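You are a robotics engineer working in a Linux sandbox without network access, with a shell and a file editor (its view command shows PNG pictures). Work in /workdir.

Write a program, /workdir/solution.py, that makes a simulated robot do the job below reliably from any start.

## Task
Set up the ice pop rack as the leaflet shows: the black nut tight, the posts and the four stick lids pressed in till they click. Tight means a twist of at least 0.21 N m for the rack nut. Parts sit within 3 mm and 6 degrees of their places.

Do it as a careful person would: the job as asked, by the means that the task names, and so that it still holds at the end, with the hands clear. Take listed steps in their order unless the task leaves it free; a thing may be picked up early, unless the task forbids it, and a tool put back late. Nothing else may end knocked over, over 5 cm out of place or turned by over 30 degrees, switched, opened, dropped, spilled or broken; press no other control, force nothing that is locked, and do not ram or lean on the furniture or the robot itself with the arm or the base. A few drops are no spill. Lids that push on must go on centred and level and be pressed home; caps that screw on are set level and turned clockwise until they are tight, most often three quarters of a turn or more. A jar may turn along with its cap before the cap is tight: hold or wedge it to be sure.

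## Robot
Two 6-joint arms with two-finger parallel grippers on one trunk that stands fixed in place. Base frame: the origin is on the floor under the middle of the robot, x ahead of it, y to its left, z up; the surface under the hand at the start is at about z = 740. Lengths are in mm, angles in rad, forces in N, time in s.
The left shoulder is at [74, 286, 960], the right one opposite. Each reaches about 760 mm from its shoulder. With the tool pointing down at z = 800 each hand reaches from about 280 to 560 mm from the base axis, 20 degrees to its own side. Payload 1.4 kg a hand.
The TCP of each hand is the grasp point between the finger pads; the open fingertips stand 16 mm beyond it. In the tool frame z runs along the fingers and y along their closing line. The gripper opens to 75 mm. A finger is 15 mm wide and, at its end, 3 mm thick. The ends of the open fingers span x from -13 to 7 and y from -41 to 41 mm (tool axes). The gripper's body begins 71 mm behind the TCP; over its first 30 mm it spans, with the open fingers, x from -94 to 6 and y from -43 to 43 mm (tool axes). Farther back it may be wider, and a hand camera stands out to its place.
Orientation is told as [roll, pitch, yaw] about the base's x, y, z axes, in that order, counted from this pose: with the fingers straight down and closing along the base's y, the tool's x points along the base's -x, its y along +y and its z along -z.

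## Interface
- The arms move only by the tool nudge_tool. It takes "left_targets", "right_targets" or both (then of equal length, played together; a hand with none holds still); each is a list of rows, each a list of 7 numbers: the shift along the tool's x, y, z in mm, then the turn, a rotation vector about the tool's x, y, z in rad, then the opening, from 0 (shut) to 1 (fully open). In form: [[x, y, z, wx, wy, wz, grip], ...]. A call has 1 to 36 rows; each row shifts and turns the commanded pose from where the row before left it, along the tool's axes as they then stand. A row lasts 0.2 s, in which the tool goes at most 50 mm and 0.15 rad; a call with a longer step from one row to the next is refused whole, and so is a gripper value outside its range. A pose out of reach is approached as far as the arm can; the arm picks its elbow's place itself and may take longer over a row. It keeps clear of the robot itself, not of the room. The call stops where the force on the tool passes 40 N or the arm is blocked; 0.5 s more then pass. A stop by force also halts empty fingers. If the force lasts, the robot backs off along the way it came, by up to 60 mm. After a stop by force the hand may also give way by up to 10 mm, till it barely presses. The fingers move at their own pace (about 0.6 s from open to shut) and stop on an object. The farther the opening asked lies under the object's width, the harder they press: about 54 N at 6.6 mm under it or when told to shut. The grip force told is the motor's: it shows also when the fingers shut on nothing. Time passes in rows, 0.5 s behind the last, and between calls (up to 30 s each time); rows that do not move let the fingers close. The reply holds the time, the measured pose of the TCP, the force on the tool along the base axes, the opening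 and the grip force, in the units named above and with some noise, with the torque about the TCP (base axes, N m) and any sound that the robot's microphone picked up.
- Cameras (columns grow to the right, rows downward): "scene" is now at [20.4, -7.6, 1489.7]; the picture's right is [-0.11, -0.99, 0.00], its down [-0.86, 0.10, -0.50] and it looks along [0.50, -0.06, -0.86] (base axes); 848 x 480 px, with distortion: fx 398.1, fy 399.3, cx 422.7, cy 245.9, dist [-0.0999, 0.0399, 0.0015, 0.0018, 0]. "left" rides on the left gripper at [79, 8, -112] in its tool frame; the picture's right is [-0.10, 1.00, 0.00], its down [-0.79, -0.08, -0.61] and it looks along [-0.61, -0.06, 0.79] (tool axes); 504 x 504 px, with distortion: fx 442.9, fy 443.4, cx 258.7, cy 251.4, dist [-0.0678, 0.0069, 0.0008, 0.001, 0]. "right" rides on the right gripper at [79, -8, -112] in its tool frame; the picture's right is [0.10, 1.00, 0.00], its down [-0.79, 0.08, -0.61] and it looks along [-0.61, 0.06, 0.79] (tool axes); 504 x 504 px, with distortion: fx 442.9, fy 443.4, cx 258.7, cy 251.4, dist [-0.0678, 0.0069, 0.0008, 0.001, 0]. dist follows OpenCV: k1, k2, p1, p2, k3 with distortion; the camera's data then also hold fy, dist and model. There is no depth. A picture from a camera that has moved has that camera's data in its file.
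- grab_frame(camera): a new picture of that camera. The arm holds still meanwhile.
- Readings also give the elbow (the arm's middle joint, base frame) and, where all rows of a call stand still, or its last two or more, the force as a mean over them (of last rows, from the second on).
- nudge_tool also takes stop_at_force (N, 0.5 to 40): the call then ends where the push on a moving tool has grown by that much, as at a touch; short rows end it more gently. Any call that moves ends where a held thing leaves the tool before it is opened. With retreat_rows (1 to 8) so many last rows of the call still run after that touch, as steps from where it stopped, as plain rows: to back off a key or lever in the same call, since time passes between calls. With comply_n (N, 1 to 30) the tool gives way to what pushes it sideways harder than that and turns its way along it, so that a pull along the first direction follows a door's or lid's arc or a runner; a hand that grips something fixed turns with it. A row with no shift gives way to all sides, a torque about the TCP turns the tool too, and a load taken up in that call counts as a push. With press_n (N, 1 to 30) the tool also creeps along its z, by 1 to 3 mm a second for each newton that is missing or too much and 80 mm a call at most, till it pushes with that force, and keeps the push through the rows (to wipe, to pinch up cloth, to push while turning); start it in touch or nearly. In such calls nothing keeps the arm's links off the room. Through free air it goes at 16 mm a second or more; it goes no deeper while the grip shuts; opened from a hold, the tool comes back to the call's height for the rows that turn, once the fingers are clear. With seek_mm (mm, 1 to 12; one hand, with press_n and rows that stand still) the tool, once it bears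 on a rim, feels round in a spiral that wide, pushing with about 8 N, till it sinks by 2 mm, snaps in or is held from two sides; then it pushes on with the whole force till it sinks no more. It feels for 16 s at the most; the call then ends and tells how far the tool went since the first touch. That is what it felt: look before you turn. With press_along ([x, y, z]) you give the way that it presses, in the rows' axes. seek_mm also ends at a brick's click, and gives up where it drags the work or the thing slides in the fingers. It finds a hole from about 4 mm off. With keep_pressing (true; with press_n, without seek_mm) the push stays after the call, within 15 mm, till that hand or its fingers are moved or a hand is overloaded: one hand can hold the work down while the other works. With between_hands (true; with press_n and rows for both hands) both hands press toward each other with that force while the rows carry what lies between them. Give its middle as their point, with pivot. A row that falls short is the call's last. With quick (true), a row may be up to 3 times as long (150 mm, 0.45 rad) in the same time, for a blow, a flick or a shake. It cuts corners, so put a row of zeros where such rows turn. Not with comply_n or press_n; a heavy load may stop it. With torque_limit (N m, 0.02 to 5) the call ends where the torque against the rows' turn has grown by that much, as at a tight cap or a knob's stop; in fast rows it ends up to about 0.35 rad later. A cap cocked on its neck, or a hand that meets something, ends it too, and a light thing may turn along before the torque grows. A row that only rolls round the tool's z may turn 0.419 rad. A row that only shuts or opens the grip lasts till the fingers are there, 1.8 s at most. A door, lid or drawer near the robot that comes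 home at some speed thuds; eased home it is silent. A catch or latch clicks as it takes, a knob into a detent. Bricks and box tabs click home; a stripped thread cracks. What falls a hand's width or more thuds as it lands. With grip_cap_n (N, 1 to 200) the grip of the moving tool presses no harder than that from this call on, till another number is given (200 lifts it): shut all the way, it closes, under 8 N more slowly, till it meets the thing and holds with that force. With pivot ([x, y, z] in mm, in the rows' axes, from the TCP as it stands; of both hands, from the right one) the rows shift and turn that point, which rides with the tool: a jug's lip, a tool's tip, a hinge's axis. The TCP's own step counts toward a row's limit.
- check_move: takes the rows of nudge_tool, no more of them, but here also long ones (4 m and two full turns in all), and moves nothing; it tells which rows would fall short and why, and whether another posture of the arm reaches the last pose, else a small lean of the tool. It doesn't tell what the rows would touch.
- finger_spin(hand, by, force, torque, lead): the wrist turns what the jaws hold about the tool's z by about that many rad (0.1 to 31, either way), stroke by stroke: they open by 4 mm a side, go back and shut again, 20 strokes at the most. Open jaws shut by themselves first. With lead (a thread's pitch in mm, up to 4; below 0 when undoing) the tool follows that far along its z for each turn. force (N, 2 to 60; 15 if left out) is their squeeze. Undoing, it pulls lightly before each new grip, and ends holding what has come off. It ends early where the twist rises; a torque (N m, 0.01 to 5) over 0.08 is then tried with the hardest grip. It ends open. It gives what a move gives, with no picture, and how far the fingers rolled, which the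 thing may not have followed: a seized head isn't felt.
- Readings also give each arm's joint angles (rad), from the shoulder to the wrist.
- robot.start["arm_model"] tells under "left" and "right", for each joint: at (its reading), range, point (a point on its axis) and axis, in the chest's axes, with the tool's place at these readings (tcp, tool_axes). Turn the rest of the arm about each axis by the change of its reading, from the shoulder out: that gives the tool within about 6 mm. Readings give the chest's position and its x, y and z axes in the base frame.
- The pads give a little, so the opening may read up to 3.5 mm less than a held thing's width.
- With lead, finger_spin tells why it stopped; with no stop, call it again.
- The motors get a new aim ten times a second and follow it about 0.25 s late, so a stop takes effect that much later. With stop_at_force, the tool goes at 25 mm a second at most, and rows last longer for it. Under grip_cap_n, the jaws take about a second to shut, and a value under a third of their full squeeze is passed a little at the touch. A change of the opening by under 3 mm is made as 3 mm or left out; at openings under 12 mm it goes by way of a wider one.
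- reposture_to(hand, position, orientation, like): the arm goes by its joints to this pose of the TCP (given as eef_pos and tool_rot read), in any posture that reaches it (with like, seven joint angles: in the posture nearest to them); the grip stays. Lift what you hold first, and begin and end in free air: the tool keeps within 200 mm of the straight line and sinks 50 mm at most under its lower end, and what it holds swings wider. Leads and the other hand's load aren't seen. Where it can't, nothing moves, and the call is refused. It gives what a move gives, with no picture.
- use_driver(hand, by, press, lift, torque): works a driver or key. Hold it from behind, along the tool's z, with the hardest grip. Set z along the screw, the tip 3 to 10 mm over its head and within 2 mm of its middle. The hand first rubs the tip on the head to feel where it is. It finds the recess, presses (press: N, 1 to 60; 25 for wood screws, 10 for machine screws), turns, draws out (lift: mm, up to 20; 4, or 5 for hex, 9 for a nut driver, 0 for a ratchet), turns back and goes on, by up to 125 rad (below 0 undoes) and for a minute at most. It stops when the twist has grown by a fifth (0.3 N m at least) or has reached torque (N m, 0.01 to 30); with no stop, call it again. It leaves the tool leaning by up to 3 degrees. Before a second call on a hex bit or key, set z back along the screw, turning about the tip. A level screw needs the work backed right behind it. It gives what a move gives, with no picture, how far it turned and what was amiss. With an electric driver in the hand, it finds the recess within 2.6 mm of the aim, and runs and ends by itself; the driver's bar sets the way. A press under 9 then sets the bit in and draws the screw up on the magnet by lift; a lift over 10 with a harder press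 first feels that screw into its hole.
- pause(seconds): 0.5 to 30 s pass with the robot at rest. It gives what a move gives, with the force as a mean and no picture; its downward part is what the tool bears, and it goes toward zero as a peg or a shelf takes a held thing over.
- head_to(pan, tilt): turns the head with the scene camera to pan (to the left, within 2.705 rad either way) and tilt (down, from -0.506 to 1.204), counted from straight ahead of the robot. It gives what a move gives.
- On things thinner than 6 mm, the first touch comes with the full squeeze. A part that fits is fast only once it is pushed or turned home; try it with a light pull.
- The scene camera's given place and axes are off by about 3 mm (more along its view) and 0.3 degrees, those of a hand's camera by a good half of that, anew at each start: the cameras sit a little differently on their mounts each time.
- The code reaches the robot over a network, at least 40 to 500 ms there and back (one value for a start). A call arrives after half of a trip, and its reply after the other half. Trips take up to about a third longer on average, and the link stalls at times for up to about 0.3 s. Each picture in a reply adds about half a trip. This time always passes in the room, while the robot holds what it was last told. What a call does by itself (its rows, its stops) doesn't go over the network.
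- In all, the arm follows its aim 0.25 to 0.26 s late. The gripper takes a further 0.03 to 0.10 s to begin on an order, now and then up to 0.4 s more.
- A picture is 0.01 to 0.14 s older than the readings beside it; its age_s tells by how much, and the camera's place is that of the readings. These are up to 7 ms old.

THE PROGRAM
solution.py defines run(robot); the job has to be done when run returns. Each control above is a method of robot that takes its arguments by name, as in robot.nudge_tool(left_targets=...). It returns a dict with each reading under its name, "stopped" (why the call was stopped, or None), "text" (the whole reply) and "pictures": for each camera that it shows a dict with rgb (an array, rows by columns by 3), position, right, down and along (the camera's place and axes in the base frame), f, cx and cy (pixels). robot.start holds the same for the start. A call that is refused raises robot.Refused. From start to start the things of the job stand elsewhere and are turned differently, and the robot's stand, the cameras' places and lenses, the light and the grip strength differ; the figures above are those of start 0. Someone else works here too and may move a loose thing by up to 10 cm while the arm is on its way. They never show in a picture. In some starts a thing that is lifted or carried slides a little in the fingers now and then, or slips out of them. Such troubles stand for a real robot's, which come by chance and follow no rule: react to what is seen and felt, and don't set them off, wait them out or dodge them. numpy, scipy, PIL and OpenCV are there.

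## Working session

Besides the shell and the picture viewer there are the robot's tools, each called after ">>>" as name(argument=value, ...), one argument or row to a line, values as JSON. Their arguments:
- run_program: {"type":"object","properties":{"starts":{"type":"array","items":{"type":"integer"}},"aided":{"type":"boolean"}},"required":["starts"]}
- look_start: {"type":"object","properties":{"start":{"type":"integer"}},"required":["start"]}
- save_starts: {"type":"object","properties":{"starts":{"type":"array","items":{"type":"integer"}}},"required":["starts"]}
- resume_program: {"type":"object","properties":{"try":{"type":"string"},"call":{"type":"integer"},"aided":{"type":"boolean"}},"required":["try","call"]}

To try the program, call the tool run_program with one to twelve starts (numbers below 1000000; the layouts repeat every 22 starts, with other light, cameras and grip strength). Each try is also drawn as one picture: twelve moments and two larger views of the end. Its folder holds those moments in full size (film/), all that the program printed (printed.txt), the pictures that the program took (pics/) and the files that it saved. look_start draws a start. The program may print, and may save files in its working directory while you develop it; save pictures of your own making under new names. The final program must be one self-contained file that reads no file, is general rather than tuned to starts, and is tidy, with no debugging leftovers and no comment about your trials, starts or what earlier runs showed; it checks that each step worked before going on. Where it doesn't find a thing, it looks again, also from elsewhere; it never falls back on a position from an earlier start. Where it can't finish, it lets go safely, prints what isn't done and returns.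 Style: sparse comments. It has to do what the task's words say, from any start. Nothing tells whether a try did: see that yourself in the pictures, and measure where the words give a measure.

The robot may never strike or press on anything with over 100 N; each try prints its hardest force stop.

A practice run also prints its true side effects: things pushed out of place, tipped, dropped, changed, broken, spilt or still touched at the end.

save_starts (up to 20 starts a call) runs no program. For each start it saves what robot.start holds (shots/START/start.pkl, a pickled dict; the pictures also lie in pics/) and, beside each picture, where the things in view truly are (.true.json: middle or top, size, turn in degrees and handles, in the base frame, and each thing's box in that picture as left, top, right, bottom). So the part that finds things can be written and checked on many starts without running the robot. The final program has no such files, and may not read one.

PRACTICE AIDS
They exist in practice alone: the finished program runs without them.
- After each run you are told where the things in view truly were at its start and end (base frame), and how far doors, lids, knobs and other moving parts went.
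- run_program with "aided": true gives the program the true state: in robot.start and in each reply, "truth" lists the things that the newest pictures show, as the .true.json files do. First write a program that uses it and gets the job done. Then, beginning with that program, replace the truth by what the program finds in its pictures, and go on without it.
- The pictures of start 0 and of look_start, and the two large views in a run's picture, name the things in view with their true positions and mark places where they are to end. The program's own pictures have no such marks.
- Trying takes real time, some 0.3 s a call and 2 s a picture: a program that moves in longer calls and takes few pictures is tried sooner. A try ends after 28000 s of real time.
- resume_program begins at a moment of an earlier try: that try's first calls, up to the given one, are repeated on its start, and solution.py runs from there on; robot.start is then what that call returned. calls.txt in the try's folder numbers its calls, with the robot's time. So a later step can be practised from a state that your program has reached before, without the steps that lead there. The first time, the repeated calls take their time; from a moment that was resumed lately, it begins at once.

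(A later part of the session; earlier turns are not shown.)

```bash
cd /workdir; cat src/h_job.py
```

```text
# ---------------------------------------------------------------- the job

BOARDS = ("base", "mold board", "lid board", "plate")
WHOLE_TABLE = np.transpose(lattice(np.arange(200.0, 760, 40), np.arange(-660.0, 640, 40), [TABLE + 10]))
TOUCH, HARDEST = 10, 35
NUT_LEAD, NUT_TWIST, NUT_STEP = 1.25, 0.42, 0.035


def vantages(arm, space, rng):
    """Random free postures in which the camera looks down, and the camera's poses."""
    q = rng.uniform([-0.9, -0.5, 0.6, -0.6, 0.5, -1.9], [1.1, 1.1, 2.5, 1.45, 2.64, 1.9], (5000, 6))
    eyes = arm.frames(q)[:, 6] @ arm.eye()
    keep = (eyes[:, Z, :3] @ [0, -0.15, 1] < -0.65) & (eyes[:, Z, 3] > 900)
    keep[keep] = space.gap(arm.balls(q[keep], hand_balls(OPEN)), 25) > 25
    return q[keep], eyes[keep]


def sight(arm, eyes, points, space):
    """How well each camera pose shows each point, from 0 to 1."""
    local = apply(inv(eyes), points)
    seen = lookup(clear_pixels(arm, OPEN, 22), project(arm.lens, local))
    e, p = np.nonzero(seen)
    seen[e, p] = space.in_sight(points[p], eyes[e, :3, 3])
    distance = norm(local, axis=-1)
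    steepness = (eyes[:, None, Z, 3] - points[:, Z]) / distance
    return seen * np.minimum(330 / distance, 1) * np.clip(2.5 * steepness - 1, 0, 1)


def pecks(kind):
    """Small offsets at which a part feels for an opening."""
    k = np.arange(10)
    radius, turn = 1.2 * np.sqrt(k), rad(0.45 if kind == "plate" else 1.5) * ((k + 1) // 2) * (-1) ** k
    return shift(radius * np.cos(2.4 * k), radius * np.sin(2.4 * k)) @ spin(Z, turn * (not is_round(kind)))


class Job:
    def __init__(self, robot):
        self.world = World(robot)
        self.taboo, self.searches = [], {}

    # ------------------------------------------------------------ moving

    def drive(self, arm, q):
        if not arm.held:
            arm.opening = OPEN
        route = self.world.space().route(arm, q, arm.hand(), self.world.rng)
        if route is None:
            raise Setback(f"the {arm.name} arm finds no free way")
        if not arm.travel(route):
            raise Setback(f"the {arm.name} arm was stopped: {arm.stopped}")

    def park(self, but=None):
        for arm in self.world.arms:
            if arm is not but and norm(arm.q - PARKED) > 0.3:
                self.drive(arm, PARKED)

    def go(self, arm, q):
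        self.park(arm)
        self.drive(arm, q)

    def withdraw(self, arm):
        """Backs the hand out along its fingers, or lifts what it holds."""
        tool = arm.tool()
        goals = (shift(z=np.arange(90.0, 0, -10)) @ tool if arm.held else tool @ shift(z=np.arange(-APPROACH, 0, 10)))
        for goal in goals[slack(arm.rough_joints(goals)) > 0.04][:1]:
            arm.slide(goal, 15)

    # ------------------------------------------------------------ finding

    def scan(self, points, count):
        """Takes the pictures that show the points best."""
        world = self.world
        points = points[np.hypot(points[:, X] - 60, np.abs(points[:, Y]) - 300) < 690]
        free = world.space(least=TABLE + 115)
        scene = world.space() if world.things else Space(robot_heights())
        pools = [vantages(arm, free, world.rng) for arm in world.arms]
        shown = [sight(arm, eyes, points, scene) for arm, (_, eyes) in zip(world.arms, pools)]
        middle = (np.abs(points[:, X] - 440) < 130) & (np.abs(points[:, Y] + 50) < 230)
        need, chosen, views = np.ones(len(points)), ([], []), []
        for k in range(count):
            gains = [s @ need for s in shown]
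            if k < 2 and not world.things:
                gains = [s @ (need * middle) * (k == a) for a, s in enumerate(shown)]
            a = np.argmax([gain.max() for gain in gains])
            chosen[a].append(pools[a][0][gains[a].argmax()])
            need *= 1 - np.minimum(1.2 * shown[a][gains[a].argmax()], 0.85)
        for arm, postures in zip(world.arms, chosen):
            while postures:
                self.go(arm, postures.pop(0))
                views.append(world.look(arm))
                postures.sort(key=lambda q: norm(q - arm.q))
        return views

    def survey(self):
        """Looks all over the table and finds the loose parts afresh."""
        world, views = self.world, []
        for count in (12, 8, 8):
            views += self.scan(WHOLE_TABLE, count)
            world.find("base", views)
            if world.things:
                break
        else:
            raise Setback("the base was not found")
        for kind in BOARDS[1:]:
            world.find(kind, views)
        world.digest(views, [thing for thing in world.things if thing.kind in BOARDS])
        world.things = [thing for thing in world.things if thing.kind not in TINTS]
        for kind in TINTS:
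            world.find(kind, views)
        world.map_scenery(views)

    def search(self, kind, rounds):
        """Looks for missing things of a kind, first near where one was lost and then all over the table."""
        world = self.world
        while world.short_of(kind) and self.searches.get(kind, 0) < rounds:
            done = self.searches[kind] = self.searches.get(kind, 0) + 1
            points, count = WHOLE_TABLE, 10
            if kind in world.lost and done < 3:
                points, count = points[norm((points - world.lost[kind])[:, :2], axis=1) < 140 * done], 2 * done
            world.find(kind, self.scan(points, count))
        if not world.short_of(kind):
            self.searches[kind] = 0

    # ------------------------------------------------------------ handling

    def inspect(self, arm):
        """Looks at the part in the hand and at what lies around."""
        if not arm.holding():
            raise Setback(f"the {arm.held.kind} has slipped")
        self.world.look(arm)

    def pick(self, plan):
        world, arm, thing, planned = self.world, plan.arm, plan.thing, plan.tool()
        self.taboo.append((arm, planned))
        self.go(arm, arm.joints(planned @ shift(z=-APPROACH)))
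        world.confirm(world.look(arm), thing)
        distance, angle = apart(planned, plan.tool())
        if thing not in world.things or distance > 8 or angle > rad(10):
            self.taboo.pop()
            raise Setback(f"the {thing.kind} lies otherwise than expected")
        tool, space, width = plan.tool(), world.space([thing]), plan.width + 12 * (plan.skew > 0)
        gaps = [space.gap(arm.balls(arm.rough_joints(tool), hand_balls(width + play)), 0) for play in (7, 18)]
        if gaps[0] < -2:
            raise Setback(f"something stands too close to the {thing.kind}")
        opening = max(width + (14 if gaps[1] > min(gaps[0] - 1, 2) else 7), 12)
        arm.grip(opening)
        arm.reach(tool @ shift(z=-APPROACH), 10, 3.5)
        arm.reach(tool @ shift(z=-20), 10, 1.8)
        arm.slide(tool, 5, stop_at_force=TOUCH)
        if apart(arm.tool(), tool)[0] > 4:
            raise Setback(f"the fingers do not get round the {thing.kind}")
        arm.grip(0)
        if arm.shut() or not -5 < arm.width - plan.width < 3:
            arm.grip(opening)
            world.lose(thing)
            raise Setback(f"the fingers missed the {thing.kind}")
        self.taboo.pop()
        lift = HOVER if plan.berths[0].holds(thing) else plan.lift()
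        world.attach(arm, thing, plan.grasp)
        arm.slide(shift(z=lift) @ arm.tool(), 12)
        self.inspect(arm)

    def put(self, plan):
        """Takes the held part to its next berth; True if that has seated it."""
        arm, thing = plan.arm, plan.thing
        berth, final = plan.berth_for()
        self.taboo.append((arm, berth.pose @ inv(thing.pose)))
        if not berth.holds(thing):
            if plan.berths[0].holds(thing):
                self.withdraw(arm)
            self.go(arm, arm.joints(shift(z=berth.hover) @ berth.pose @ inv(thing.pose)))
        arm.heard = ""
        self.lower(arm, berth)
        if final and thing.kind in CLICKING:
            self.press(arm)
        self.taboo.pop()
        arm.relax()
        arm.grip(max(plan.width + 8, 12))
        sunk = SEATS[thing.kind].drop * (berth.host is self.world.rack) * (thing.kind != "nut")
        self.world.detach(arm, shift(z=-sunk) @ berth.pose, berth.host)
        self.withdraw(arm)
        return final or berth.host is self.world.rack and arm.clicked()

    def lower(self, arm, berth):
        """Feeds the held part into a berth, opening by opening."""
        thing = arm.held
        on_stud = thing.kind == "nut" and berth.host is not None

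        def over(height):
            return shift(z=height) @ berth.pose @ peck @ inv(thing.pose)

        def height():
            return thing.middle()[Z] - apply(berth.pose, thing.shape.middle)[Z]

        for gate in berth.gates:
            peck, last = np.eye(4), gate == berth.gates[-1]
            if height() > gate + HOVER + 15:
                arm.slide(over(gate + HOVER), 5, stop_at_force=TOUCH)
            for _ in range(3 * (height() > gate + 5)):
                self.inspect(arm)
                hover = over(max(height(), gate + HOVER))
                distance, angle = apart(arm.tool(), hover)
                if distance < 6 and angle < rad(3):
                    break
                arm.reach(hover, 12, 2)
            level = gate + 3
            for k, peck in enumerate(pecks(thing.kind)[:None if berth.host else 1]):
                if k in (1, 5):
                    self.inspect(arm)
                arm.near(over(level), 8, 1.2)
                arm.slide(over(max(gate - 7, -2)), 4, stop_at_force=TOUCH)
                if last and gate > 5 and 1 < height() < gate - 2.5:
                    arm.slide(over(-1), 5, stop_at_force=TOUCH)
                if not arm.holding():
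                    raise Setback(f"the {thing.kind} has slipped")
                through, level = height() < (berth.stall if last else gate - 2.5), max(gate, height()) + 3
                if arm.clicked() or through and not on_stud:
                    break
                arm.relax()
                if through and arm.caught():
                    break
            else:
                raise Setback(f"the {thing.kind} does not go in")
            if berth.host:
                self.world.loosen(berth.host, BUMPED)

    def press(self, arm):
        """Pushes straight down, harder and harder, until it clicks."""
        start = arm.tool()
        for _ in range(12):
            if arm.clicked() or arm.force[Z] > HARDEST - 3 or apart(start, arm.tool())[0] > 14:
                break
            more = np.r_[0.5 * arm.force[:2], -min(7, HARDEST - arm.force[Z])]
            aim = solve(arm.side, arm.command) + arm.yielding(arm.q, more)
            if not arm.play(paced(straight(arm.command, chain(arm.side, aim)[6]), 6)):
                break
        arm.relax()
        if not arm.clicked():
            raise Setback(f"the {arm.held.kind} does not click")

    def set_down(self, arm):
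        """Lays whatever the hand holds on a free place of the table, and the plate on its rest if it can."""
        thing, space = arm.held, self.world.space()
        turns, pitches = lattice(np.arange(12) * np.pi / 6, rad(np.arange(-80, 41, 10)))
        tools = spin(Z, turns) @ spin(Y, pitches) @ DOWN
        middles, balls = apply(tools @ thing.pose, thing.shape.middle), carry(tools, arm.hand())
        rises = 2 - (balls[..., Z] - balls[..., 3]).min(-1)
        tools = shift(-middles[:, X], -middles[:, Y], rises) @ tools
        spots = free_spots(self.world, space, min(thing.shape.radius + 10, 65))
        spots = spots[np.argsort(norm(spots - thing.middle(), axis=1))[:40]]
        tools = (shift(*spots.T)[:, None] @ tools).reshape(-1, 4, 4)
        tools = tools[space.gap(carry(tools @ thing.pose, thing.shape.balls), 12) > 0]
        if thing.kind == "plate":
            rest = self.world.all("plate rest")[0]
            tools = np.r_[rest.pose @ shift(z=REST + 1) @ symmetries("plate") @ inv(thing.pose), tools]
        costs = rate(arm, space, tools, arm.width, 40, reserve=0) + apply(tools @ thing.pose, thing.shape.middle)[:, Z] / 5
        costs[:2] -= 10 * (thing.kind == "plate")
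        if np.isfinite(costs.min(initial=np.inf)):
            self.go(arm, arm.joints(shift(z=40) @ tools[costs.argmin()]))
        way_down = np.clip(space.gap(arm.balls(arm.q, arm.hand()), 0), 0, 200)
        arm.slide(shift(z=-way_down) @ arm.tool(), 5, stop_at_force=TOUCH)
        self.let_go(arm)

    def let_go(self, arm):
        self.world.lose(arm.held)
        arm.grip(arm.width + 14)

    def recover(self):
        """Brings the hands back into free air, empty."""
        for arm in self.world.arms:
            if arm.held and arm.shut():
                self.let_go(arm)
            if arm.held:
                self.withdraw(arm)
                self.set_down(arm)
            if self.world.space().gap(arm.balls(arm.q, hand_balls(OPEN)), 3) < 25:
                self.withdraw(arm)

    def hop(self, plan):
        self.pick(plan)
        try:
            return self.put(plan)
        except Setback:
            if not plan.arm.holding():
                raise
            self.withdraw(plan.arm)
            self.inspect(plan.arm)
            return self.put(plan)

    # ------------------------------------------------------------ the nut

    def longest_stroke(self, nut):
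        """The arm that can turn the nut farthest in one go, and its tool's poses over the nut."""
        space, turns, strokes = self.world.space([nut]), -np.arange(0, 4 * np.pi, NUT_STEP), []
        for arm in self.world.arms:
            for pitch in rad([0, -15, -25, -35, -45, -55]):
                poses = pinch(turns, 15, pitch, 7)
                free = rate(arm, space, self.world.rack.pose @ shift(z=96) @ poses, 29, 0, 17) < 0.9
                edges = np.flatnonzero(np.diff(np.r_[0, free, 0]))
                strokes += [(min(NUT_STEP * (b - a), 3) + 1.5 * pitch, arm, poses[a:b]) for a, b in edges.reshape(-1, 2)]
        if not strokes:
            raise Setback("the nut is out of reach")
        return max(strokes, key=lambda stroke: stroke[0])[1:]

    def screw(self, nut):
        """Turns the nut down the stud stroke by stroke in a light grip, and makes it tight."""
        world, (arm, poses), seat = self.world, self.longest_stroke(nut), SEATS["nut"].z

        def tools(lower=0.0):
            return world.rack.pose @ shift(z=height - lower) @ poses

        def go_back():
            """Lets go and returns to the start of the stroke; tells how far it had come."""
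            k = apart(arm.tool(), tools())[1].argmin()
            arm.grip(46)
            arm.follow(tools()[max(k - 2, 0)::-4])
            arm.reach(tools()[0], 12, 2)
            return k * NUT_STEP

        height, tight = nut.pose[Z, 3] - world.rack.pose[Z, 3], False
        self.go(arm, arm.joints(tools()[0] @ shift(z=-APPROACH)))
        world.confirm(world.look(arm), nut)
        if nut not in world.things or not seat_berth(world.rack, "nut", 0).holds(nut):
            raise Setback("the nut is not on the stud")
        arm.grip(46)
        arm.reach(tools()[0], 12, 2)
        for _ in range(int(60 / (NUT_STEP * len(poses))) + 6):
            arm.grip(0, 8)
            if not 24 < arm.width < 33:
                arm.grip(46)
                raise Setback("the fingers missed the nut")
            free = arm.follow(tools(1.5)[3::4], torque_limit=0.15)
            height = max(height - NUT_LEAD * go_back() / (2 * np.pi), seat)
            if height == seat or not free:
                tight = self.tighten(arm, tools(1.5))
                if tight:
                    break
                go_back()
        arm.grip(46)
        self.withdraw(arm)
        world.reset(nut, world.rack.pose @ shift(z=height), ROUGHLY, world.rack)
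        if not tight:
            raise Setback("the nut does not get tight")
        return arm

    def tighten(self, arm, tools):
        """Turns the nut in short steps in a firm grip, and reads the twist after each; True once it is tight."""
        arm.grip(0)
        twists = [0.0]
        for k in range(3, len(tools), 3):
            if not arm.follow(tools[[k - 1, k]]):
                break
            twists.append(arm.torque[Z])
            if min(twists[-2:]) > NUT_TWIST or len(twists) > 6 and np.mean(twists[-4:]) < 0.09:
                break
        return min(twists[-2:]) > NUT_TWIST

    # ------------------------------------------------------------ the leaflet's steps

    def plan(self, thing, x, aside=False):
        rack, kind = self.world.rack, thing.kind
        spare = [seat_berth(rack, kind, at, 2 if at == x else 3) for at in self.world.open_seats(kind) if kind in CLICKING]
        spare = [berth for berth in spare if not self.world.in_the_way(thing.shape, berth.pose, thing)]
        return Plan(self.world, thing, self.taboo).solve(seat_berth(rack, kind, x), spare, aside)

    def put_aside(self, things):
        """Moves the first of the parts that can be moved to a free place; True if there was one."""
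        for thing in things:
            plan = self.plan(thing, SEATS[thing.kind].xs[0], True)
            if np.isfinite(plan.cost):
                self.hop(plan)
                return True
        return False

    def cramped(self):
        """The parts that can be fetched well now, but not once the rack is full."""
        near = [thing for thing in self.world.things if thing.kind in TINTS and thing.kind != "post"
                and norm(thing.middle() - self.world.rack.middle()) < 330]
        return [thing for thing in near if Plan(self.world, thing, [], True).picks.min()
                > max(6, Plan(self.world, thing, []).picks.min() + 3)]

    def make_room(self):
        world = self.world
        for _ in range(6):
            if not self.put_aside(world.in_the_way(SHAPES["base"], world.rack.pose, None) or self.cramped()):
                break

    def choose(self, kind):
        """The next part and seat: a part that is in a seat already, else the best part for the worst seat."""
        things, seats = self.world.all(kind), self.world.open_seats(kind)
        for x in seats:
            for thing in things:
                if seat_berth(self.world.rack, kind, x).holds(thing):
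                    return thing, x
        if len(things) == len(seats) == 1:
            return things[0], seats[0]
        best = {x: min((self.plan(thing, x).cost, k) for k, thing in enumerate(things)) for x in seats}
        x = max(seats, key=best.get)
        return things[best[x][1]], x

    def fetch(self, thing, x):
        """Takes a part to its seat, by as many hops as it needs."""
        world, goal = self.world, seat_berth(self.world.rack, thing.kind, x)
        for _ in range(8):
            if thing not in world.things:
                break
            blockers = world.in_the_way(thing.shape, goal.pose, thing)
            if thing.kind == "plate":
                blockers += world.in_the_way(thing.shape, thing.pose, thing)
            if self.put_aside(blockers):
                continue
            plan = self.plan(thing, x)
            if np.isfinite(plan.cost):
                if self.hop(plan):
                    return plan.arm
            elif not self.put_aside(world.neighbours(thing)):
                break
        raise Setback(f"the {thing.kind} cannot be brought to its place")

    def install(self, kind):
        world = self.world
        for other in (*BOARDS[1:], *TINTS):
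            self.search(other, 5 if other == kind else 2)
        if not world.all(kind):
            raise Setback(f"a {kind} was not found")
        thing, x = self.choose(kind)
        if kind in CLICKING:
            self.fetch(thing, x)
            x = min(world.open_seats(kind), key=lambda at: apart(world.seat(kind, at), thing.pose)[0])
        elif kind == "nut":
            if not seat_berth(world.rack, kind, x).holds(thing):
                self.fetch(thing, x)
            self.check(self.screw(thing), thing, x)
        elif not world.sits(thing, x):
            self.check(self.fetch(thing, x), thing, x)
        world.join(thing, x)

    def check(self, arm, thing, x):
        """Makes sure by sight that a part sits in its seat."""
        world = self.world
        if not (thing in world.look(arm).used and world.sits(thing, x)) and thing in world.things:
            self.scan(apply(thing.pose, thing.shape.balls[:, :3]), 2)
        if thing not in world.things or not world.sits(thing, x):
            raise Setback(f"the {thing.kind} does not sit right")

    def persist(self, step, *args):
        """Tries a step again after each setback, and now and then looks at everything afresh."""
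        for attempt in range(1, 13):
            try:
                self.recover()
                if attempt % 4 == 0 and step == self.install:
                    self.survey()
                return step(*args)
            except Setback as setback:
                reason = setback
        raise reason

    def work(self):
        self.persist(self.survey)
        self.persist(self.make_room)
        for kind, seat in SEATS.items():
            for _ in seat.xs:
                self.persist(self.install, kind)


def run(robot):
    job = Job(robot)
    try:
        job.work()
    except Setback as reason:
        undone = [kind for kind in SEATS for _ in job.world.open_seats(kind)]
        print(f"Not done: {', '.join(undone)} ({reason}).")
    try:
        job.persist(job.park)
    except Setback as reason:
        print(f"The arms are not parked ({reason}).")
```

```bash
cd /workdir; cat src/g_plan.py; cat src/e_view.py
```

```text
# ---------------------------------------------------------------- planning

APPROACH, HOVER = 60.0, 10.0

# Where the jaws may close on a part: turn of the closing line, width, height on the part's axis,
# how far the fingertips reach past that, and a cost.
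ALONG, ACROSS = 0.0, np.pi / 2
GRIPS = {
    "post": [(ALONG, 17.6, height, 8, 0) for height in (48, 60, 70)] + [(ALONG, 17.6, height, 4, 1) for height in (25, 60)],
    "nut": [(ALONG, 29, 15, 8, 0), (ALONG, 29, 16, 4, 1)],
    "round mold": [(ALONG, 40, 83, 8, 0), (ALONG, 40, 84, 4, 1.5), (ALONG, 30.3, 50, 6, 1), (ALONG, 27, 20, 6, 1.5)],
    "flat mold": [(ALONG, 47.4, 83, 8, 0), (ACROSS, 30, 83, 8, 0), (ALONG, 47.4, 84, 4, 1.5), (ACROSS, 30, 84, 4, 1.5),
                  (ALONG, 37.6, 50, 5, 1), (ACROSS, 20.5, 50, 8, 1), (ALONG, 35.3, 20, 4, 1.5), (ACROSS, 17.8, 20, 8, 1.5)],
    "round lid": [(ALONG, 14, height, 5, 0) for height in (24, 32, 41)]
    + [(ALONG, 6.2, -22, 8, 1), (ALONG, 6.2, -36, 4, 2)],
    "flat lid": [(ACROSS, 8, height, 5, 0) for height in (24, 32, 41)] + [(ALONG, 17.8, height, 5, 0.7) for height in (24, 32, 41)]
    + [(ALONG, 10, -22, 8, 1), (ALONG, 10, -36, 4, 2), (ACROSS, 3, -24, 8, 2)],
}
# Crooked ways of coming at a part, which the closing jaws then turn into line.
SKEWS = about(PAD, twist(np.transpose(lattice([0], [0], [0], [0, -0.42, 0.42], [0], [0, -0.42, 0.42]))))

Grasps = namedtuple("Grasps", "poses widths costs")


class Berth(namedtuple("Berth", "host local gates stall cost")):
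    """A pose in which a part may be let go: on a host thing, or on the table."""

    @property
    def pose(self):
        return self.host.pose @ self.local if self.host else self.local

    @property
    def hover(self):
        return self.gates[0] + HOVER + 6

    def holds(self, thing):
        """Whether the part is in this berth, if only loosely."""
        x, y, z = apply(inv(self.pose), thing.middle()) - thing.shape.middle
        return np.hypot(x, y) < 9 and z < self.gates[0] - 2 and lean(inv(self.pose) @ thing.place()) < rad(20)


def seat_berth(rack, kind, x, cost=0.0):
    seat = SEATS[kind]
    return Berth(rack, shift(x, 0, seat.z + seat.drop), seat.gates, seat.stall, cost)


FINISHED = rack_shape([(kind, x) for kind, seat in SEATS.items() for x in seat.xs])


def symmetries(kind):
    count = 24 if is_round(kind) else 2
    return spin(Z, np.arange(count) * 2 * np.pi / count)


def pinch(turn, height, pitch, past):
    """The tool's pose in a part's frame when the fingertips reach so far past a point on the part's axis."""
    return spin(Z, turn) @ shift(z=height) @ spin(Y, pitch) @ DOWN @ shift(z=past - FINGER[0, 0])


def plate_grasps():
    """Through its holes, at its end, or across its width."""
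    lengthwise, crosswise = (-ACROSS, ACROSS), (0, np.pi)
    for x, width, turns, past, cost in ((80, 23, lengthwise, 5, 0), (135.3, 41.5, lengthwise, 5, 1.5),
                                        (40, 56, crosswise, 5, 2), (120, 56, crosswise, 5, 3), (80, 23, lengthwise, 0, 4)):
        for turn in turns:
            for pitch in 0.145 * np.arange(-6, 7):
                costs = np.r_[cost + abs(abs(pitch) - 0.4), np.full(len(SKEWS) - 1, np.inf)]
                yield shift(x=x) @ pinch(turn, 2.5, pitch, past or 1.5 - 8 * abs(np.sin(pitch))), width, costs


def part_grasps(kind):
    shape = SHAPES[kind]
    for turn, width, height, past, cost in GRIPS[kind]:
        others = np.array([not b.z0 < height < b.z1 for b in shape.blocks if not b.hole])
        jaws = [carry(shift(z=-np.arange(0.0, 50, 12)), hand_balls(width + play)).reshape(-1, 4) for play in (14, 26)]
        for pitch in rad(np.arange(-150, 151, 10)):
            pose = pinch(turn, height, pitch, past)
            closed = shape.clearance(carry(pose, hand_balls(width)))[others]
            if closed.min() > 0.8 and shape.clearance(carry(pose, jaws[0])).min() > 2:
                crooked = np.where(shape.clearance(carry(pose @ SKEWS[1:], jaws[1])).min(-1) > 2, 14, np.inf)
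                yield pose, width, cost + 0.5 * min(pitch**2, 3) + np.r_[0, crooked]


@cache
def grasps(kind):
    """The ways to hold a part, each in all its symmetric forms and with a cost for each skew."""
    poses, widths, costs = map(np.array, zip(*(plate_grasps() if kind == "plate" else part_grasps(kind))))
    return Grasps(symmetries(kind) @ poses[:, None], widths, costs)


def leverage(kind, grasp):
    """The cost of pressing a part home with the soft wrist standing off its axis."""
    return (kind in CLICKING) * (norm(apply(grasp, WRIST - [0, 0, WRIST_DROP])[..., :2], axis=-1) / 70) ** 2


def rate(arm, space, tools, width, lift, play=7.0, reserve=1):
    """What it costs to come to these tool poses with the jaws play mm wider than width, and to lift from them.

    With reserve, some room is kept for a part that will not lie in the hand quite as planned.
    """
    costs = np.full(len(tools), np.inf)
    lifts = shift(z=lift + np.zeros(len(tools)))
    q = arm.rough_joints(np.array([tools, tools @ shift(z=-APPROACH), lifts @ tools]))
    room = slack(q).min(0)
    hands = (np.vstack([hand_balls(width + play) - [0, 0, back, 0] for back in (0, 12, 32)]),
             hand_balls(OPEN) + [0, 0, 0, 3], hand_balls(width))
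    usable = np.nonzero(room > 0.035 * (1 + reserve))[0]
    for k in np.array_split(usable, len(usable) // 400 + 1) if len(usable) else ():
        balls = np.concatenate([arm.balls(joints[k], hand) for joints, hand in zip(q, hands)], 1)
        for margin, cost in ((1.5 * reserve - 1, 2.5), (3, 0.6), (6, 0.0)):
            free = space.gap(balls, margin) > min(margin, 3)
            k, balls = k[free], balls[free]
            costs[k] = cost + 5 * np.maximum(0.3 - room[k], 0)
    return costs


def free_spots(world, space, radius):
    x, y = lattice(np.arange(max(world.rack.middle()[X] - 130, 250), world.rack.middle()[X] + 220, 45),
                   world.rack.middle()[Y] + np.arange(-600, 601, 45))
    points = np.c_[x, y, np.full(len(x), TABLE)]
    disc = np.vstack([np.c_[ring(r), np.full((RING, 2), (21, 20))] for r in np.arange(radius - 20, 0, -35)] + [[0, 0, 21, 20]])
    return points[space.gap(carry(shift(*points.T), disc), 5) > 0]


class Plan:
    """The cheapest way to take a part to a berth, regrasping it on the way if need be."""

    def __init__(self, world, thing, taboo, finished=False):
        self.world, self.thing, self.taboo = world, thing, taboo
        self.space, self.grasps = world.space([thing], FINISHED if finished else None), grasps(thing.kind)
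        start, lift = thing.grounded()[None], np.array([self.lift()])
        self.picks = np.array([self.table(start, lift, 0.65, skew)[0] for skew in range(len(SKEWS))])
        self.cost = np.inf

    def solve(self, goal, spare=(), aside=False):
        """With aside, the part is only to be put out of the way, where it can be fetched later."""
        self.berths = [goal]
        if np.isinf(self.picks.min()):
            return self
        tables = self.berth_tables([goal]) + leverage(self.thing.kind, self.grasps.poses[:, 0])
        if aside:
            self.space = self.world.space([self.thing], FINISHED)
        for more, enough in ((lambda: list(spare), 6), (self.stands, 12), (self.beds, 0)):
            berths = more()
            self.berths += berths
            tables = np.concatenate([tables, self.berth_tables(berths)])
            costs = np.array([berth.cost for berth in self.berths])
            self.to_go = np.r_[0, np.full(len(costs) - 1, np.inf)]
            for _ in range(4):
                holding = (tables + self.to_go[:, None, None]).min(0)
                self.to_go[1:] = ((tables + holding).min((1, 2)) + costs)[1:]
            if aside:
                on_rack = [berth.host is goal.host for berth in self.berths]
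                self.to_go = np.where(on_rack, np.inf, np.minimum(self.to_go, costs + 20) / 2)
            total = self.picks + (tables + self.to_go[:, None, None]).min(0)[..., None]
            self.cost = total.min()
            if self.cost < enough:
                break
        k, a, c, s = np.unravel_index(total.argmin(), total.shape)
        self.arm, self.grasp, self.width = self.world.arms[a], self.grasps.poses[c, s], self.grasps.widths[c]
        self.skew = int(k)
        return self

    def tool(self):
        return self.thing.grounded() @ self.grasp @ SKEWS[self.skew]

    def lift(self):
        """How far the part has to rise to come free."""
        if "lid" in self.thing.kind and lean(self.thing.pose) < 0.5:
            return 57 + HOVER
        return 76 + HOVER if self.thing.middle()[Z] > TABLE + 56 and "mold" in self.thing.kind else 25.0

    def table(self, poses, lifts, slant, skew=0):
        """Costs by pose, arm, grasp and symmetric form; slant limits how far the closing line dips."""
        forms, own = self.grasps.poses @ SKEWS[skew], self.grasps.costs[:, skew] / 2
        dips = np.einsum("nk,cskj->ncsj", np.float32(poses[:, Z, :3]), np.float32(forms[..., :3, Y:3]))
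        fair = (np.abs(dips[..., 0]) < slant) & (dips[..., 1] < 0.2) & np.isfinite(own)[:, None]
        costs = np.full((len(poses), 2, *fair.shape[1:]), np.inf, np.float32)
        for a, arm in enumerate(self.world.arms):
            near = norm(poses[:, :3, 3] - shoulder(arm.side), axis=1) < 850
            for width in set(self.grasps.widths):
                n, c, s = np.nonzero(fair & near[:, None, None] & (self.grasps.widths == width)[:, None])
                if len(n):
                    costs[n, a, c, s] = (self.rate(arm, poses[n] @ forms[c, s], width + 12 * (skew > 0), lifts[n])
                                         + own[c] + 2 * np.abs(dips[n, c, s, 0]))
        return costs

    def rate(self, arm, tools, width, lift, reserve=1):
        costs = rate(arm, self.space, tools, width, lift, reserve=reserve)
        for failed_arm, failed in self.taboo:
            distance, angle = apart(failed, tools)
            costs += (failed_arm is arm) * 2.5 * np.exp(-(distance / 30) ** 2 - (angle / 0.3) ** 2)
        return costs

    def berth_tables(self, berths):
        poses = np.array([berth.pose for berth in berths]).reshape(-1, 4, 4)
        return self.table(poses, np.array([berth.hover + 4 for berth in berths]), 0.1).min(-1)

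    def table_berths(self, wanted, turns, radius, cost):
        kind, spots, berths = self.thing.kind, free_spots(self.world, self.space, radius), []
        for rest in filter(wanted, rests(kind)):
            rest = shift(*apply(rest, self.thing.shape.middle) * [-1, -1, 0]) @ rest
            berths += [Berth(None, shift(*spot) @ spin(Z, turn) @ rest, (5,), 7, cost + lean(rest) * is_round(kind))
                       for spot in spots[::len(spots) // 30 + 1] for turn in headings(kind, rest, turns)]
        return berths

    def stands(self):
        """Berths that leave the part upright."""
        kind, world = self.thing.kind, self.world
        if kind in ("nut", "round mold", "flat mold"):
            return self.table_berths(lambda rest: rest[Z, Z] > 0.99, 8, 45, 3)
        berths = [Berth(host, local, (depth,), 4, 3.5) for host, local, depth in world.holders(kind)]
        return [berth for berth in berths if not world.in_the_way(self.thing.shape, berth.pose, self.thing)]

    def beds(self):
        """Berths that leave the part lying."""
        kind = self.thing.kind
        if kind == "plate":
            return []
        steady = min((rest for rest in rests(kind) if abs(rest[Z, Z]) < 0.9), key=lambda rest: -lean(rest) - abs(rest[Z, X]))
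        return self.table_berths(lambda rest: np.allclose(rest, steady), 12, 62, 4.5)

    def berth_for(self):
        """The best berth for the part as the arm really holds it, turned to suit; and whether it is the goal."""
        thing, forms = self.thing, symmetries(self.thing.kind)
        usable = np.nonzero(np.isfinite(self.to_go))[0]
        tools = np.array([self.berths[k].pose for k in usable])[:, None] @ forms @ inv(thing.pose)
        lifts = np.repeat([self.berths[k].hover for k in usable], len(forms))
        costs = self.rate(self.arm, tools.reshape(-1, 4, 4), self.width, lifts, 0).reshape(len(usable), -1)
        costs += np.where(np.abs(tools[..., Z, Y]) < 0.3, 0.2 * norm(self.arm.rough_joints(tools) - self.arm.q, axis=-1), np.inf)
        costs += np.where(usable, self.to_go[usable], leverage(thing.kind, inv(thing.pose)))[:, None]
        if np.isinf(costs.min()):
            raise Setback(f"there is no place for the {thing.kind} as it is held")
        k, s = np.unravel_index(costs.argmin(), costs.shape)
        berth = self.berths[usable[k]]
        return berth._replace(local=berth.local @ forms[s]), usable[k] == 0
# ---------------------------------------------------------------- pictures

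RAIL_TINT = np.array([1.0, 1.012, 0.988], np.float32)
RAIL_ROW = 374
# Range of hue, and least saturation in shade and in glare.
HUES = {"table": (196, 230, 0.14, 0.08), "teal": (160, 196, 0.33, 0.25), "pink": (305, 360, 0.15, 0.1),
        "orange": (8, 42, 0.35, 0.15), "yellow": (42, 72, 0.35, 0.15)}

# score judges a fit mostly by the contour; rank counts all edges alike and tells fits of one thing apart.
Fit = namedtuple("Fit", "pose information score rank share", defaults=(np.zeros((6, 6)), 0.0, 0.0, 0.0))
Blob = namedtuple("Blob", "view centre point merit")


def project(lens, points):
    k1, k2, p1, p2 = lens["dist"][:4]
    depth = np.maximum(points[..., Z], 1)
    x, y = np.clip(points[..., X] / depth, -1.5, 1.5), np.clip(points[..., Y] / depth, -1.5, 1.5)
    r = x * x + y * y
    gain = 1 + r * (k1 + k2 * r)
    return np.stack([lens["f"] * (x * gain + 2 * p1 * x * y + p2 * (r + 2 * x * x)) + lens["cx"],
                     lens["fy"] * (y * gain + p1 * (r + 2 * y * y) + 2 * p2 * x * y) + lens["cy"]], -1)


def lookup(image, uv):
    h, w = image.shape[:2]
    return image[np.clip(uv[..., 1] + 0.5, 0, h - 1).astype(int), np.clip(uv[..., 0] + 0.5, 0, w - 1).astype(int)]


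def resample(image, uv):
    return cv2.remap(image, np.float32(uv), None, cv2.INTER_LINEAR)


def blur(image, sigma):
    return cv2.GaussianBlur(np.float32(image), (0, 0), sigma)


def grow(mask, pixels):
    kernel = cv2.getStructuringElement(cv2.MORPH_ELLIPSE, (2 * abs(pixels) + 1,) * 2)
    return (cv2.dilate if pixels > 0 else cv2.erode)(np.uint8(mask), kernel, borderValue=0) > 0


def fill(size, hulls):
    mask = np.zeros(size, np.uint8)
    for hull in np.int32(hulls * 8):
        cv2.fillConvexPoly(mask, cv2.convexHull(hull), 1, shift=3)
    return mask > 0


def clear_pixels(arm, width, border):
    """Where the gripper does not block its own camera."""
    fingers = np.array([[(x, s * (width / 2 + y), z) for z, back, t in FINGER for x in (8, back) for y in (0, t)]
                        for s in BOTH])
    clear = ~fill(arm.lens["rgb"].shape[:2], project(arm.lens, apply(inv(arm.eye()), fingers)))
    clear[RAIL_ROW:] = False
    return grow(clear, -border)


def nudged(shape, pose, v):
< truncated lines 295-313 >
...ur(np.minimum(rgb * RAIL_TINT * rail.mean() / rail, 1), 0.7)
        hue, saturation, value = cv2.split(cv2.cvtColor(rgb, cv2.COLOR_RGB2HSV))
        hue += (hue < 90) * np.interp(value, (0.55, 0.75), (11, 0))  # shade makes yellow look orange
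        self.tints = {name: (hue > low) & (hue <= high) & (saturation > np.interp(value, (0.6, 0.9), least))
                      for name, (low, high, *least) in HUES.items()}
        self.tints["grey"] = ~np.any(list(self.tints.values()), 0)
        self.tints["solid"] = ~self.tints["table"]
        lit = self.tints["table"] & self.clear
        sums = [cv2.blur(np.float32(lit * a), (81, 81)) for a in (value, 1)]
        shade = value * (sums[1] + 0.03) / (sums[0] + 0.03 * np.median(value[self.clear]))
        self.tints["black"] = saturation < np.interp(shade, (0.45, 0.6, 0.85, 0.87), (0.45, 0.25, 0.15, 0))
        lab = cv2.cvtColor(rgb, cv2.COLOR_RGB2Lab)
        self.lightness = blur(lab[..., 0], 0.7)
        gx, gy = (cv2.Scharr(lab, -1, dx, 1 - dx, scale=1 / 32) for dx in (1, 0))
        doubled = np.dstack([(gx * gx - gy * gy).sum(-1), 2 * (gx * gy).sum(-1)])
        self.edges = doubled / np.sqrt(norm(doubled, axis=-1, keepdims=True) + 1e-6)
        self.refresh()

    def refresh(self):
        self.camera = self.arm.tool(self.q) @ self.arm.eye()
        self.eye, self.into = self.camera[:3, 3], inv(self.camera)

    def pixels(self, points):
        return project(self.arm.lens, apply(self.into, points))

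    def ray(self, uv):
        lens = self.arm.lens
        matrix = np.array([[lens["f"], 0, lens["cx"]], [0, lens["fy"], lens["cy"]], [0, 0, 1]])
        flat = cv2.undistortPoints(np.float64([[uv]]), matrix, np.float64(lens["dist"]))
        return self.camera[:3, :3] @ np.r_[flat.ravel(), 1]

    def silhouette(self, shape, pose):
        return fill(self.clear.shape, self.pixels(apply(pose, shape.hulls)))

    def outline(self, shape, pose, others, count):
        """The visible part of the outline in the shape's frame, and its share of the whole."""
        eye = apply(inv(pose), self.eye)
        step = 14 * min(shape.radius / norm(eye - shape.middle), 0.35) / count
        outline = shape.outline(eye, max(2.5 / self.arm.lens["f"], step))
        own = ~shape.hides(outline.points, eye)
        points = apply(pose, outline.points)
        seen = own & lookup(self.clear, self.pixels(points))
        for other, at in others:
            seen[seen] = ~other.hides(apply(inv(at), points[seen]), apply(inv(at), self.eye))
        return Outline(*[a[seen] for a in outline]), outline.weights[seen].sum() / (outline.weights[own].sum() + 1e-6)

    def trace(self, shape, pose, outline):
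        """Pixels of the outline, its outward normals, and how a nudge moves it along them."""
        points = apply(pose, outline.points)
        uv = self.pixels(points)
        slopes = (self.pixels(points[:, None] + 0.01 * np.eye(3)) - uv[:, None]) / 0.01
        normals = unit(np.einsum("nk,nkj->nj", outline.tangents @ pose[:3, :3].T, slopes))[:, ::-1] * [1, -1]
        normals *= np.sign(((uv - self.pixels(apply(pose, outline.middles))) * normals).sum(-1, keepdims=True))
        rates = np.einsum("nkj,nj->nk", slopes, normals)
        return uv, normals, np.c_[rates, np.cross(points - apply(pose, shape.middle), rates)]

    def nearest_edges(self, uv, normals, tint, reach):
        """How far along each normal the likeliest edge lies, and how good it is."""
        steps = np.arange(-int(reach) - 2, int(reach) + 3, 0.7)
        lines = uv[:, None] + steps[:, None] * normals[:, None]
        doubled = np.c_[normals[:, 0] ** 2 - normals[:, 1] ** 2, 2 * normals.prod(1)]
        strength = np.maximum(np.einsum("nsk,nk->ns", resample(self.edges, lines), doubled), 0)
        before, peak, after = strength[:, :-2], strength[:, 1:-1], strength[:, 2:]
        quality = (peak >= before) * (peak > after) * peak**2 / (peak**2 + 2) * lookup(self.clear, lines[:, 1:-1])
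        quality *= 0.3 + 0.7 * lookup(self.tints[tint], lines[:, 1:-1] - 1.7 * normals[:, None])
        best = np.arange(len(uv)), (quality * peak**0.3 * np.exp(-(steps[1:-1] / reach) ** 2)).argmax(1)
        fine = 0.35 * (after - before)[best] / np.maximum((2 * peak - before - after)[best], 1e-6)
        return steps[1:-1][best[1]] + np.clip(fine, -0.4, 0.4), quality[best]

    def refine(self, shape, tint, pose, expected, covariance, others, reach):
        """Fits the shape's outline to the edges, starting at pose. A seventh unknown swells the outline."""
        roughness = shape.roughness * self.arm.lens["f"] / norm(apply(pose, shape.middle) - self.eye)
        prior = np.linalg.inv(block_diag(covariance, 0.1 + 0.15 * roughness**2))
        reaches = np.r_[np.geomspace(max(reach, 2.5), 2.5, 2 + int(reach**0.7)), 2]
        for k, reach in enumerate(reaches):
            if k % 3 == 0 or k == len(reaches) - 1:
                outline, share = self.outline(shape, pose, others, 260)
            if len(outline.points) < 12:
                return Fit(pose)
            uv, normals, rates = self.trace(shape, pose, outline)
            errors, quality = self.nearest_edges(uv, normals, tint, reach)
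            rates, lag = np.c_[rates, np.ones(len(uv))], np.r_[offset(shape, expected, pose), 0]
            scale, step = np.hypot(0.25 * reach, roughness), np.zeros(7)
            for _ in range(4):
                weights = outline.weights * quality / (1 + ((errors - rates @ step) / scale) ** 2)
                weights *= min(1, 60 / len(weights)) / scale**2
                information = rates.T @ (weights[:, None] * rates)
                step = np.linalg.solve(information + prior, rates.T @ (weights * errors) - prior @ lag)
            pose = nudged(shape, pose, step[:6])
        information = (information - np.outer(information[6], information[6]) / (information + prior)[6, 6])[:6, :6]
        hits = quality * np.exp(-((errors - rates @ step) / (2.2 * scale)) ** 2)
        inner = lookup(self.silhouette(shape, pose), uv + 2.5 * normals) & ~outline.holes
        score = np.average(hits, weights=np.where(inner, 0.3 * outline.weights, 1))
        if shape is SHAPES["post"]:
            score = max(score, (score + self.grain(pose)) / 2)
        return Fit(pose, information, score, hits.mean(), share)

    def grain(self, pose):
        """How strongly the picture is streaked along a post, as bare steel is."""
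        across = unit(np.cross(pose[:3, Z], pose[:3, 3] - self.eye))
        uv = self.pixels(apply(pose, np.outer(np.linspace(14, 75, 16), [0, 0, 1]))[:, None]
                         + np.outer(np.linspace(-8, 8, 12), across))
        du, dv = unit(uv[-1, 6] - uv[0, 6])
        edges = resample(self.edges, uv)[lookup(self.clear, uv)]
        strength = norm(edges, axis=1)
        return (edges @ [dv * dv - du * du, -2 * du * dv] * strength / (strength**2 + 0.5)).sum() / (len(edges) + 10)

    def candidates(self, shape, tint, expected, covariance, outline, spread, rng):
        """A few poses, drawn from a wide prior and bred over ever sharper edges, that suit the picture."""
        uv, normals, rates = self.trace(shape, expected, outline)
        doubled = np.c_[normals[:, 0] ** 2 - normals[:, 1] ** 2, 2 * normals.prod(1)] * outline.weights[:, None]
        field = self.edges / (norm(self.edges, axis=-1, keepdims=True) + 3) * self.clear[..., None]
        root, inside = np.linalg.cholesky(covariance), self.tints[tint] & self.clear
        draws, width = np.zeros((1, 6)), 1.2
        for sigma in np.geomspace(max(spread / 5, 2), 1.5, 3):
            draws = np.vstack([draws, draws[rng.integers(len(draws), size=700)] + width * rng.normal(size=(700, 6))])
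            at = self.pixels(apply(nudged(shape, expected, draws @ root.T), outline.points))
            match = (lookup(blur(field, sigma) * (1 + sigma), at) * doubled).sum(-1)
            match = np.minimum(match, 1) * (0.4 + lookup(blur(inside, sigma), at - 1.5 * sigma * normals))
            draws = draws[np.argsort(0.002 * (draws**2).sum(1) - match.mean(1))[:24]]
            width = min(1.3 * sigma / spread, 0.5)
        picks = []
        for v in draws @ root.T:
            if all(np.abs(rates @ (v - other)).mean() > 2.5 for other in picks):
                picks.append(v)
        return nudged(shape, expected, np.array(picks[:3]))

    def locate(self, shape, tint, expected, covariance, others, rng):
        """The best fit near the expected pose."""
        outline, share = self.outline(shape, expected, others, 110)
        if len(outline.points) < 8:
            return Fit(expected)
        rates = self.trace(shape, expected, outline)[2]
        spread = np.sqrt(np.einsum("ni,ij,nj->n", rates, covariance, rates).mean())
        fits = [self.refine(shape, tint, expected, expected, covariance, others, min(2 + 2 * spread, 12))]
        if spread > 2 and fits[0].score < 0.8:
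            fits += [self.refine(shape, tint, pose, expected, covariance, others, 4)
                     for pose in self.candidates(shape, tint, expected, covariance, outline, spread, rng)]
        return max(fits, key=lambda fit: fit.rank * min(1, fit.share / share + 0.2))

    def from_above(self, cells, height):
        """The pixels that show cells at a height, and which of them are seen well."""
        points = np.dstack([cells, np.full(cells.shape[:2], height)])
        uv, rays = self.pixels(points), points - self.eye
        return uv, lookup(self.clear, uv) & (rays[..., Z] < -0.45 * norm(rays, axis=-1))

    def ground(self):
        """The table seen from above: 1 where something covers it, -1 where it is bare, else 0."""
        uv, seen = self.from_above(CELLS[::2, ::2], TABLE + BOARD)
        return np.float32((1.0 * lookup(self.tints["grey"], uv) - lookup(self.tints["table"], uv)) * seen)

    def grain_map(self, mask, height):
        """The directions of the edges as seen from above, with their angles doubled."""
        uv, seen = self.from_above(CELLS, height)
        gx, gy = np.gradient(resample(self.lightness, uv))
        grain = np.dstack([gy * gy - gx * gx, -2 * gx * gy])
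        return grain * (seen & lookup(mask, uv))[..., None] / (norm(grain, axis=-1, keepdims=True) + 5), seen

    def lying(self, streak):
        """Poses of a post that would show as a streak along x: low or high, and either way round."""
        heights, ends = lattice([9, 13, 17, 28], BOTH)
        ray = streak[:3, 3] - self.eye
        raised = shift(*np.outer(ray / ray[Z], TABLE + heights - streak[Z, 3]))
        return raised @ streak @ spin(Y, ends * np.pi / 2) @ shift(*-SHAPES["post"].middle)

    def blobs(self, kind, mask):
        """Patches of mask of about the size of a part."""
        mask = np.uint8(grow(grow(mask & self.clear, -1), 1))
        _, labels, stats, centres = cv2.connectedComponentsWithStats(mask)
        girth, blocked = np.ptp(SHAPES[kind].corners, axis=0), ~grow(self.clear, -3)
        for k in np.nonzero(stats[1:, cv2.CC_STAT_AREA] > 70)[0] + 1:
            ray = self.ray(centres[k])
            depth = (TABLE + 25 - self.eye[Z]) / min(ray[Z], -1e-3)
            area = stats[k, cv2.CC_STAT_AREA] * (depth / self.arm.lens["f"]) ** 2
            if ray[Z] < -0.5 * norm(ray) and 0.35 * girth[X] * girth[Y] < area < 2.8 * girth[Y] * girth[Z]:
                cut = (blocked & (labels == k)).sum() / np.sqrt(stats[k, cv2.CC_STAT_AREA])
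                yield Blob(self, centres[k], self.eye + ray * depth, 200 / depth - cut)

    def guesses(self, kind, centre, mask, seen, tumbled, floor):
        """The poses of a part on a floor whose silhouettes cover the mask best, near a pixel."""
        shape, ray, poses = SHAPES[kind], self.ray(centre), attitudes(kind, tumbled).copy()
        middles = apply(poses, shape.middle)
        depths = np.maximum((floor + middles[:, Z:] - self.eye[Z]) / ray[Z], 80)
        poses[:, :3, 3] += self.eye + depths * ray - middles
        hulls = self.pixels(apply(poses, shape.corners)).reshape(len(poses), -1, 2 * RING, 2) - centre
        zoom = 40 / np.abs(hulls).max()
        warp = np.c_[zoom * np.eye(2), 76 - zoom * centre]
        evidence = cv2.warpAffine(np.float32((2.0 * grow(mask, 1) - 1) * seen), warp, (153, 153))
        matches = []
        for pose, hull, depth in zip(poses, hulls, depths):
            inside = fill((89, 89), zoom * hull + 44)
            template = np.float32(1.4 * inside - 0.4 * grow(inside, 4))
            _, match, _, at = cv2.minMaxLoc(cv2.matchTemplate(evidence, template, cv2.TM_CCORR))
            matches.append(match / np.abs(template).sum())
            pose[:3, 3] += depth * (self.ray(centre + (np.array(at) - 32) / zoom) - ray)
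        order = np.argsort(matches)[::-1]
        by_rest = order[np.unique(poses[order, Z, :3].round(2), axis=0, return_index=True)[1]]
        return [poses[k] for k in order if matches[k] > max(0.35, 0.72 * max(matches)) and k in (*order[:3], *by_rest)]


def peaks(matches, turns, cells):
    """The best places in maps of a match, one map for each turn: (match, pose), best first."""
    best, which = np.max(matches, 0), np.argmax(matches, 0)
    tops = np.argwhere((best == cv2.dilate(best, np.ones((15, 15)))) & (best > 0.15))
    found = [(best[i, j], shift(*cells[i, j]) @ spin(Z, turns[which[i, j]])) for i, j in tops]
    return sorted(found, key=lambda item: -item[0])


def traces(grain, points, tangents, every):
    """Where a pattern of edges matches a grain map best, on a grid of every so many cells: (match, pose)."""
    grain, turns, matches = blur(grain, 0.5 * every)[::every, ::every], np.arange(45) * np.pi / 45, []
    half = int(norm(points, axis=1).max() / (every * CELL)) + 1
    for turn in turns:
        template, angles = np.zeros((2, 2 * half + 1, 2 * half + 1)), 2 * (np.arctan2(tangents[:, Y], tangents[:, X]) + turn)
        i, j = np.int32(apply(spin(Z, turn), points)[:, :2].T / (every * CELL) + half + 0.5)
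        np.add.at(template, (slice(None), i, j), np.array([np.cos(angles), np.sin(angles)]) / len(points))
        matches.append(sum(cv2.filter2D(grain[..., k], -1, template[k]) for k in (0, 1)))
    return peaks(matches, turns, CELLS[::every, ::every])


def footprints(kind, ground):
    """Where the outline of a flat thing matches the ground map best: (match, pose)."""
    a, b = SHAPES[kind].blocks[0].section[:2]
    cells = np.mgrid[-44:45, -44:45].transpose(1, 2, 0) * 2 * CELL
    turns = np.arange(0, np.pi, rad(4)) - np.pi
    matches = []
    for turn in turns:
        beyond = (np.abs(cells @ spin(Z, turn)[:2, :2]) - (a, b)).max(-1)
        inside, around = beyond < 0, (beyond > 0) & (beyond < 22)
        matches.append(cv2.filter2D(ground, -1, np.float32(inside / inside.sum() - around / around.sum()) / 2,
                                    borderType=cv2.BORDER_CONSTANT))
    height = TABLE + (REST if kind == "plate" else 0)
    return [(match, shift(z=height) @ pose) for match, pose in peaks(matches, turns, CELLS[::2, ::2])[:3] if match > 0.3]
```

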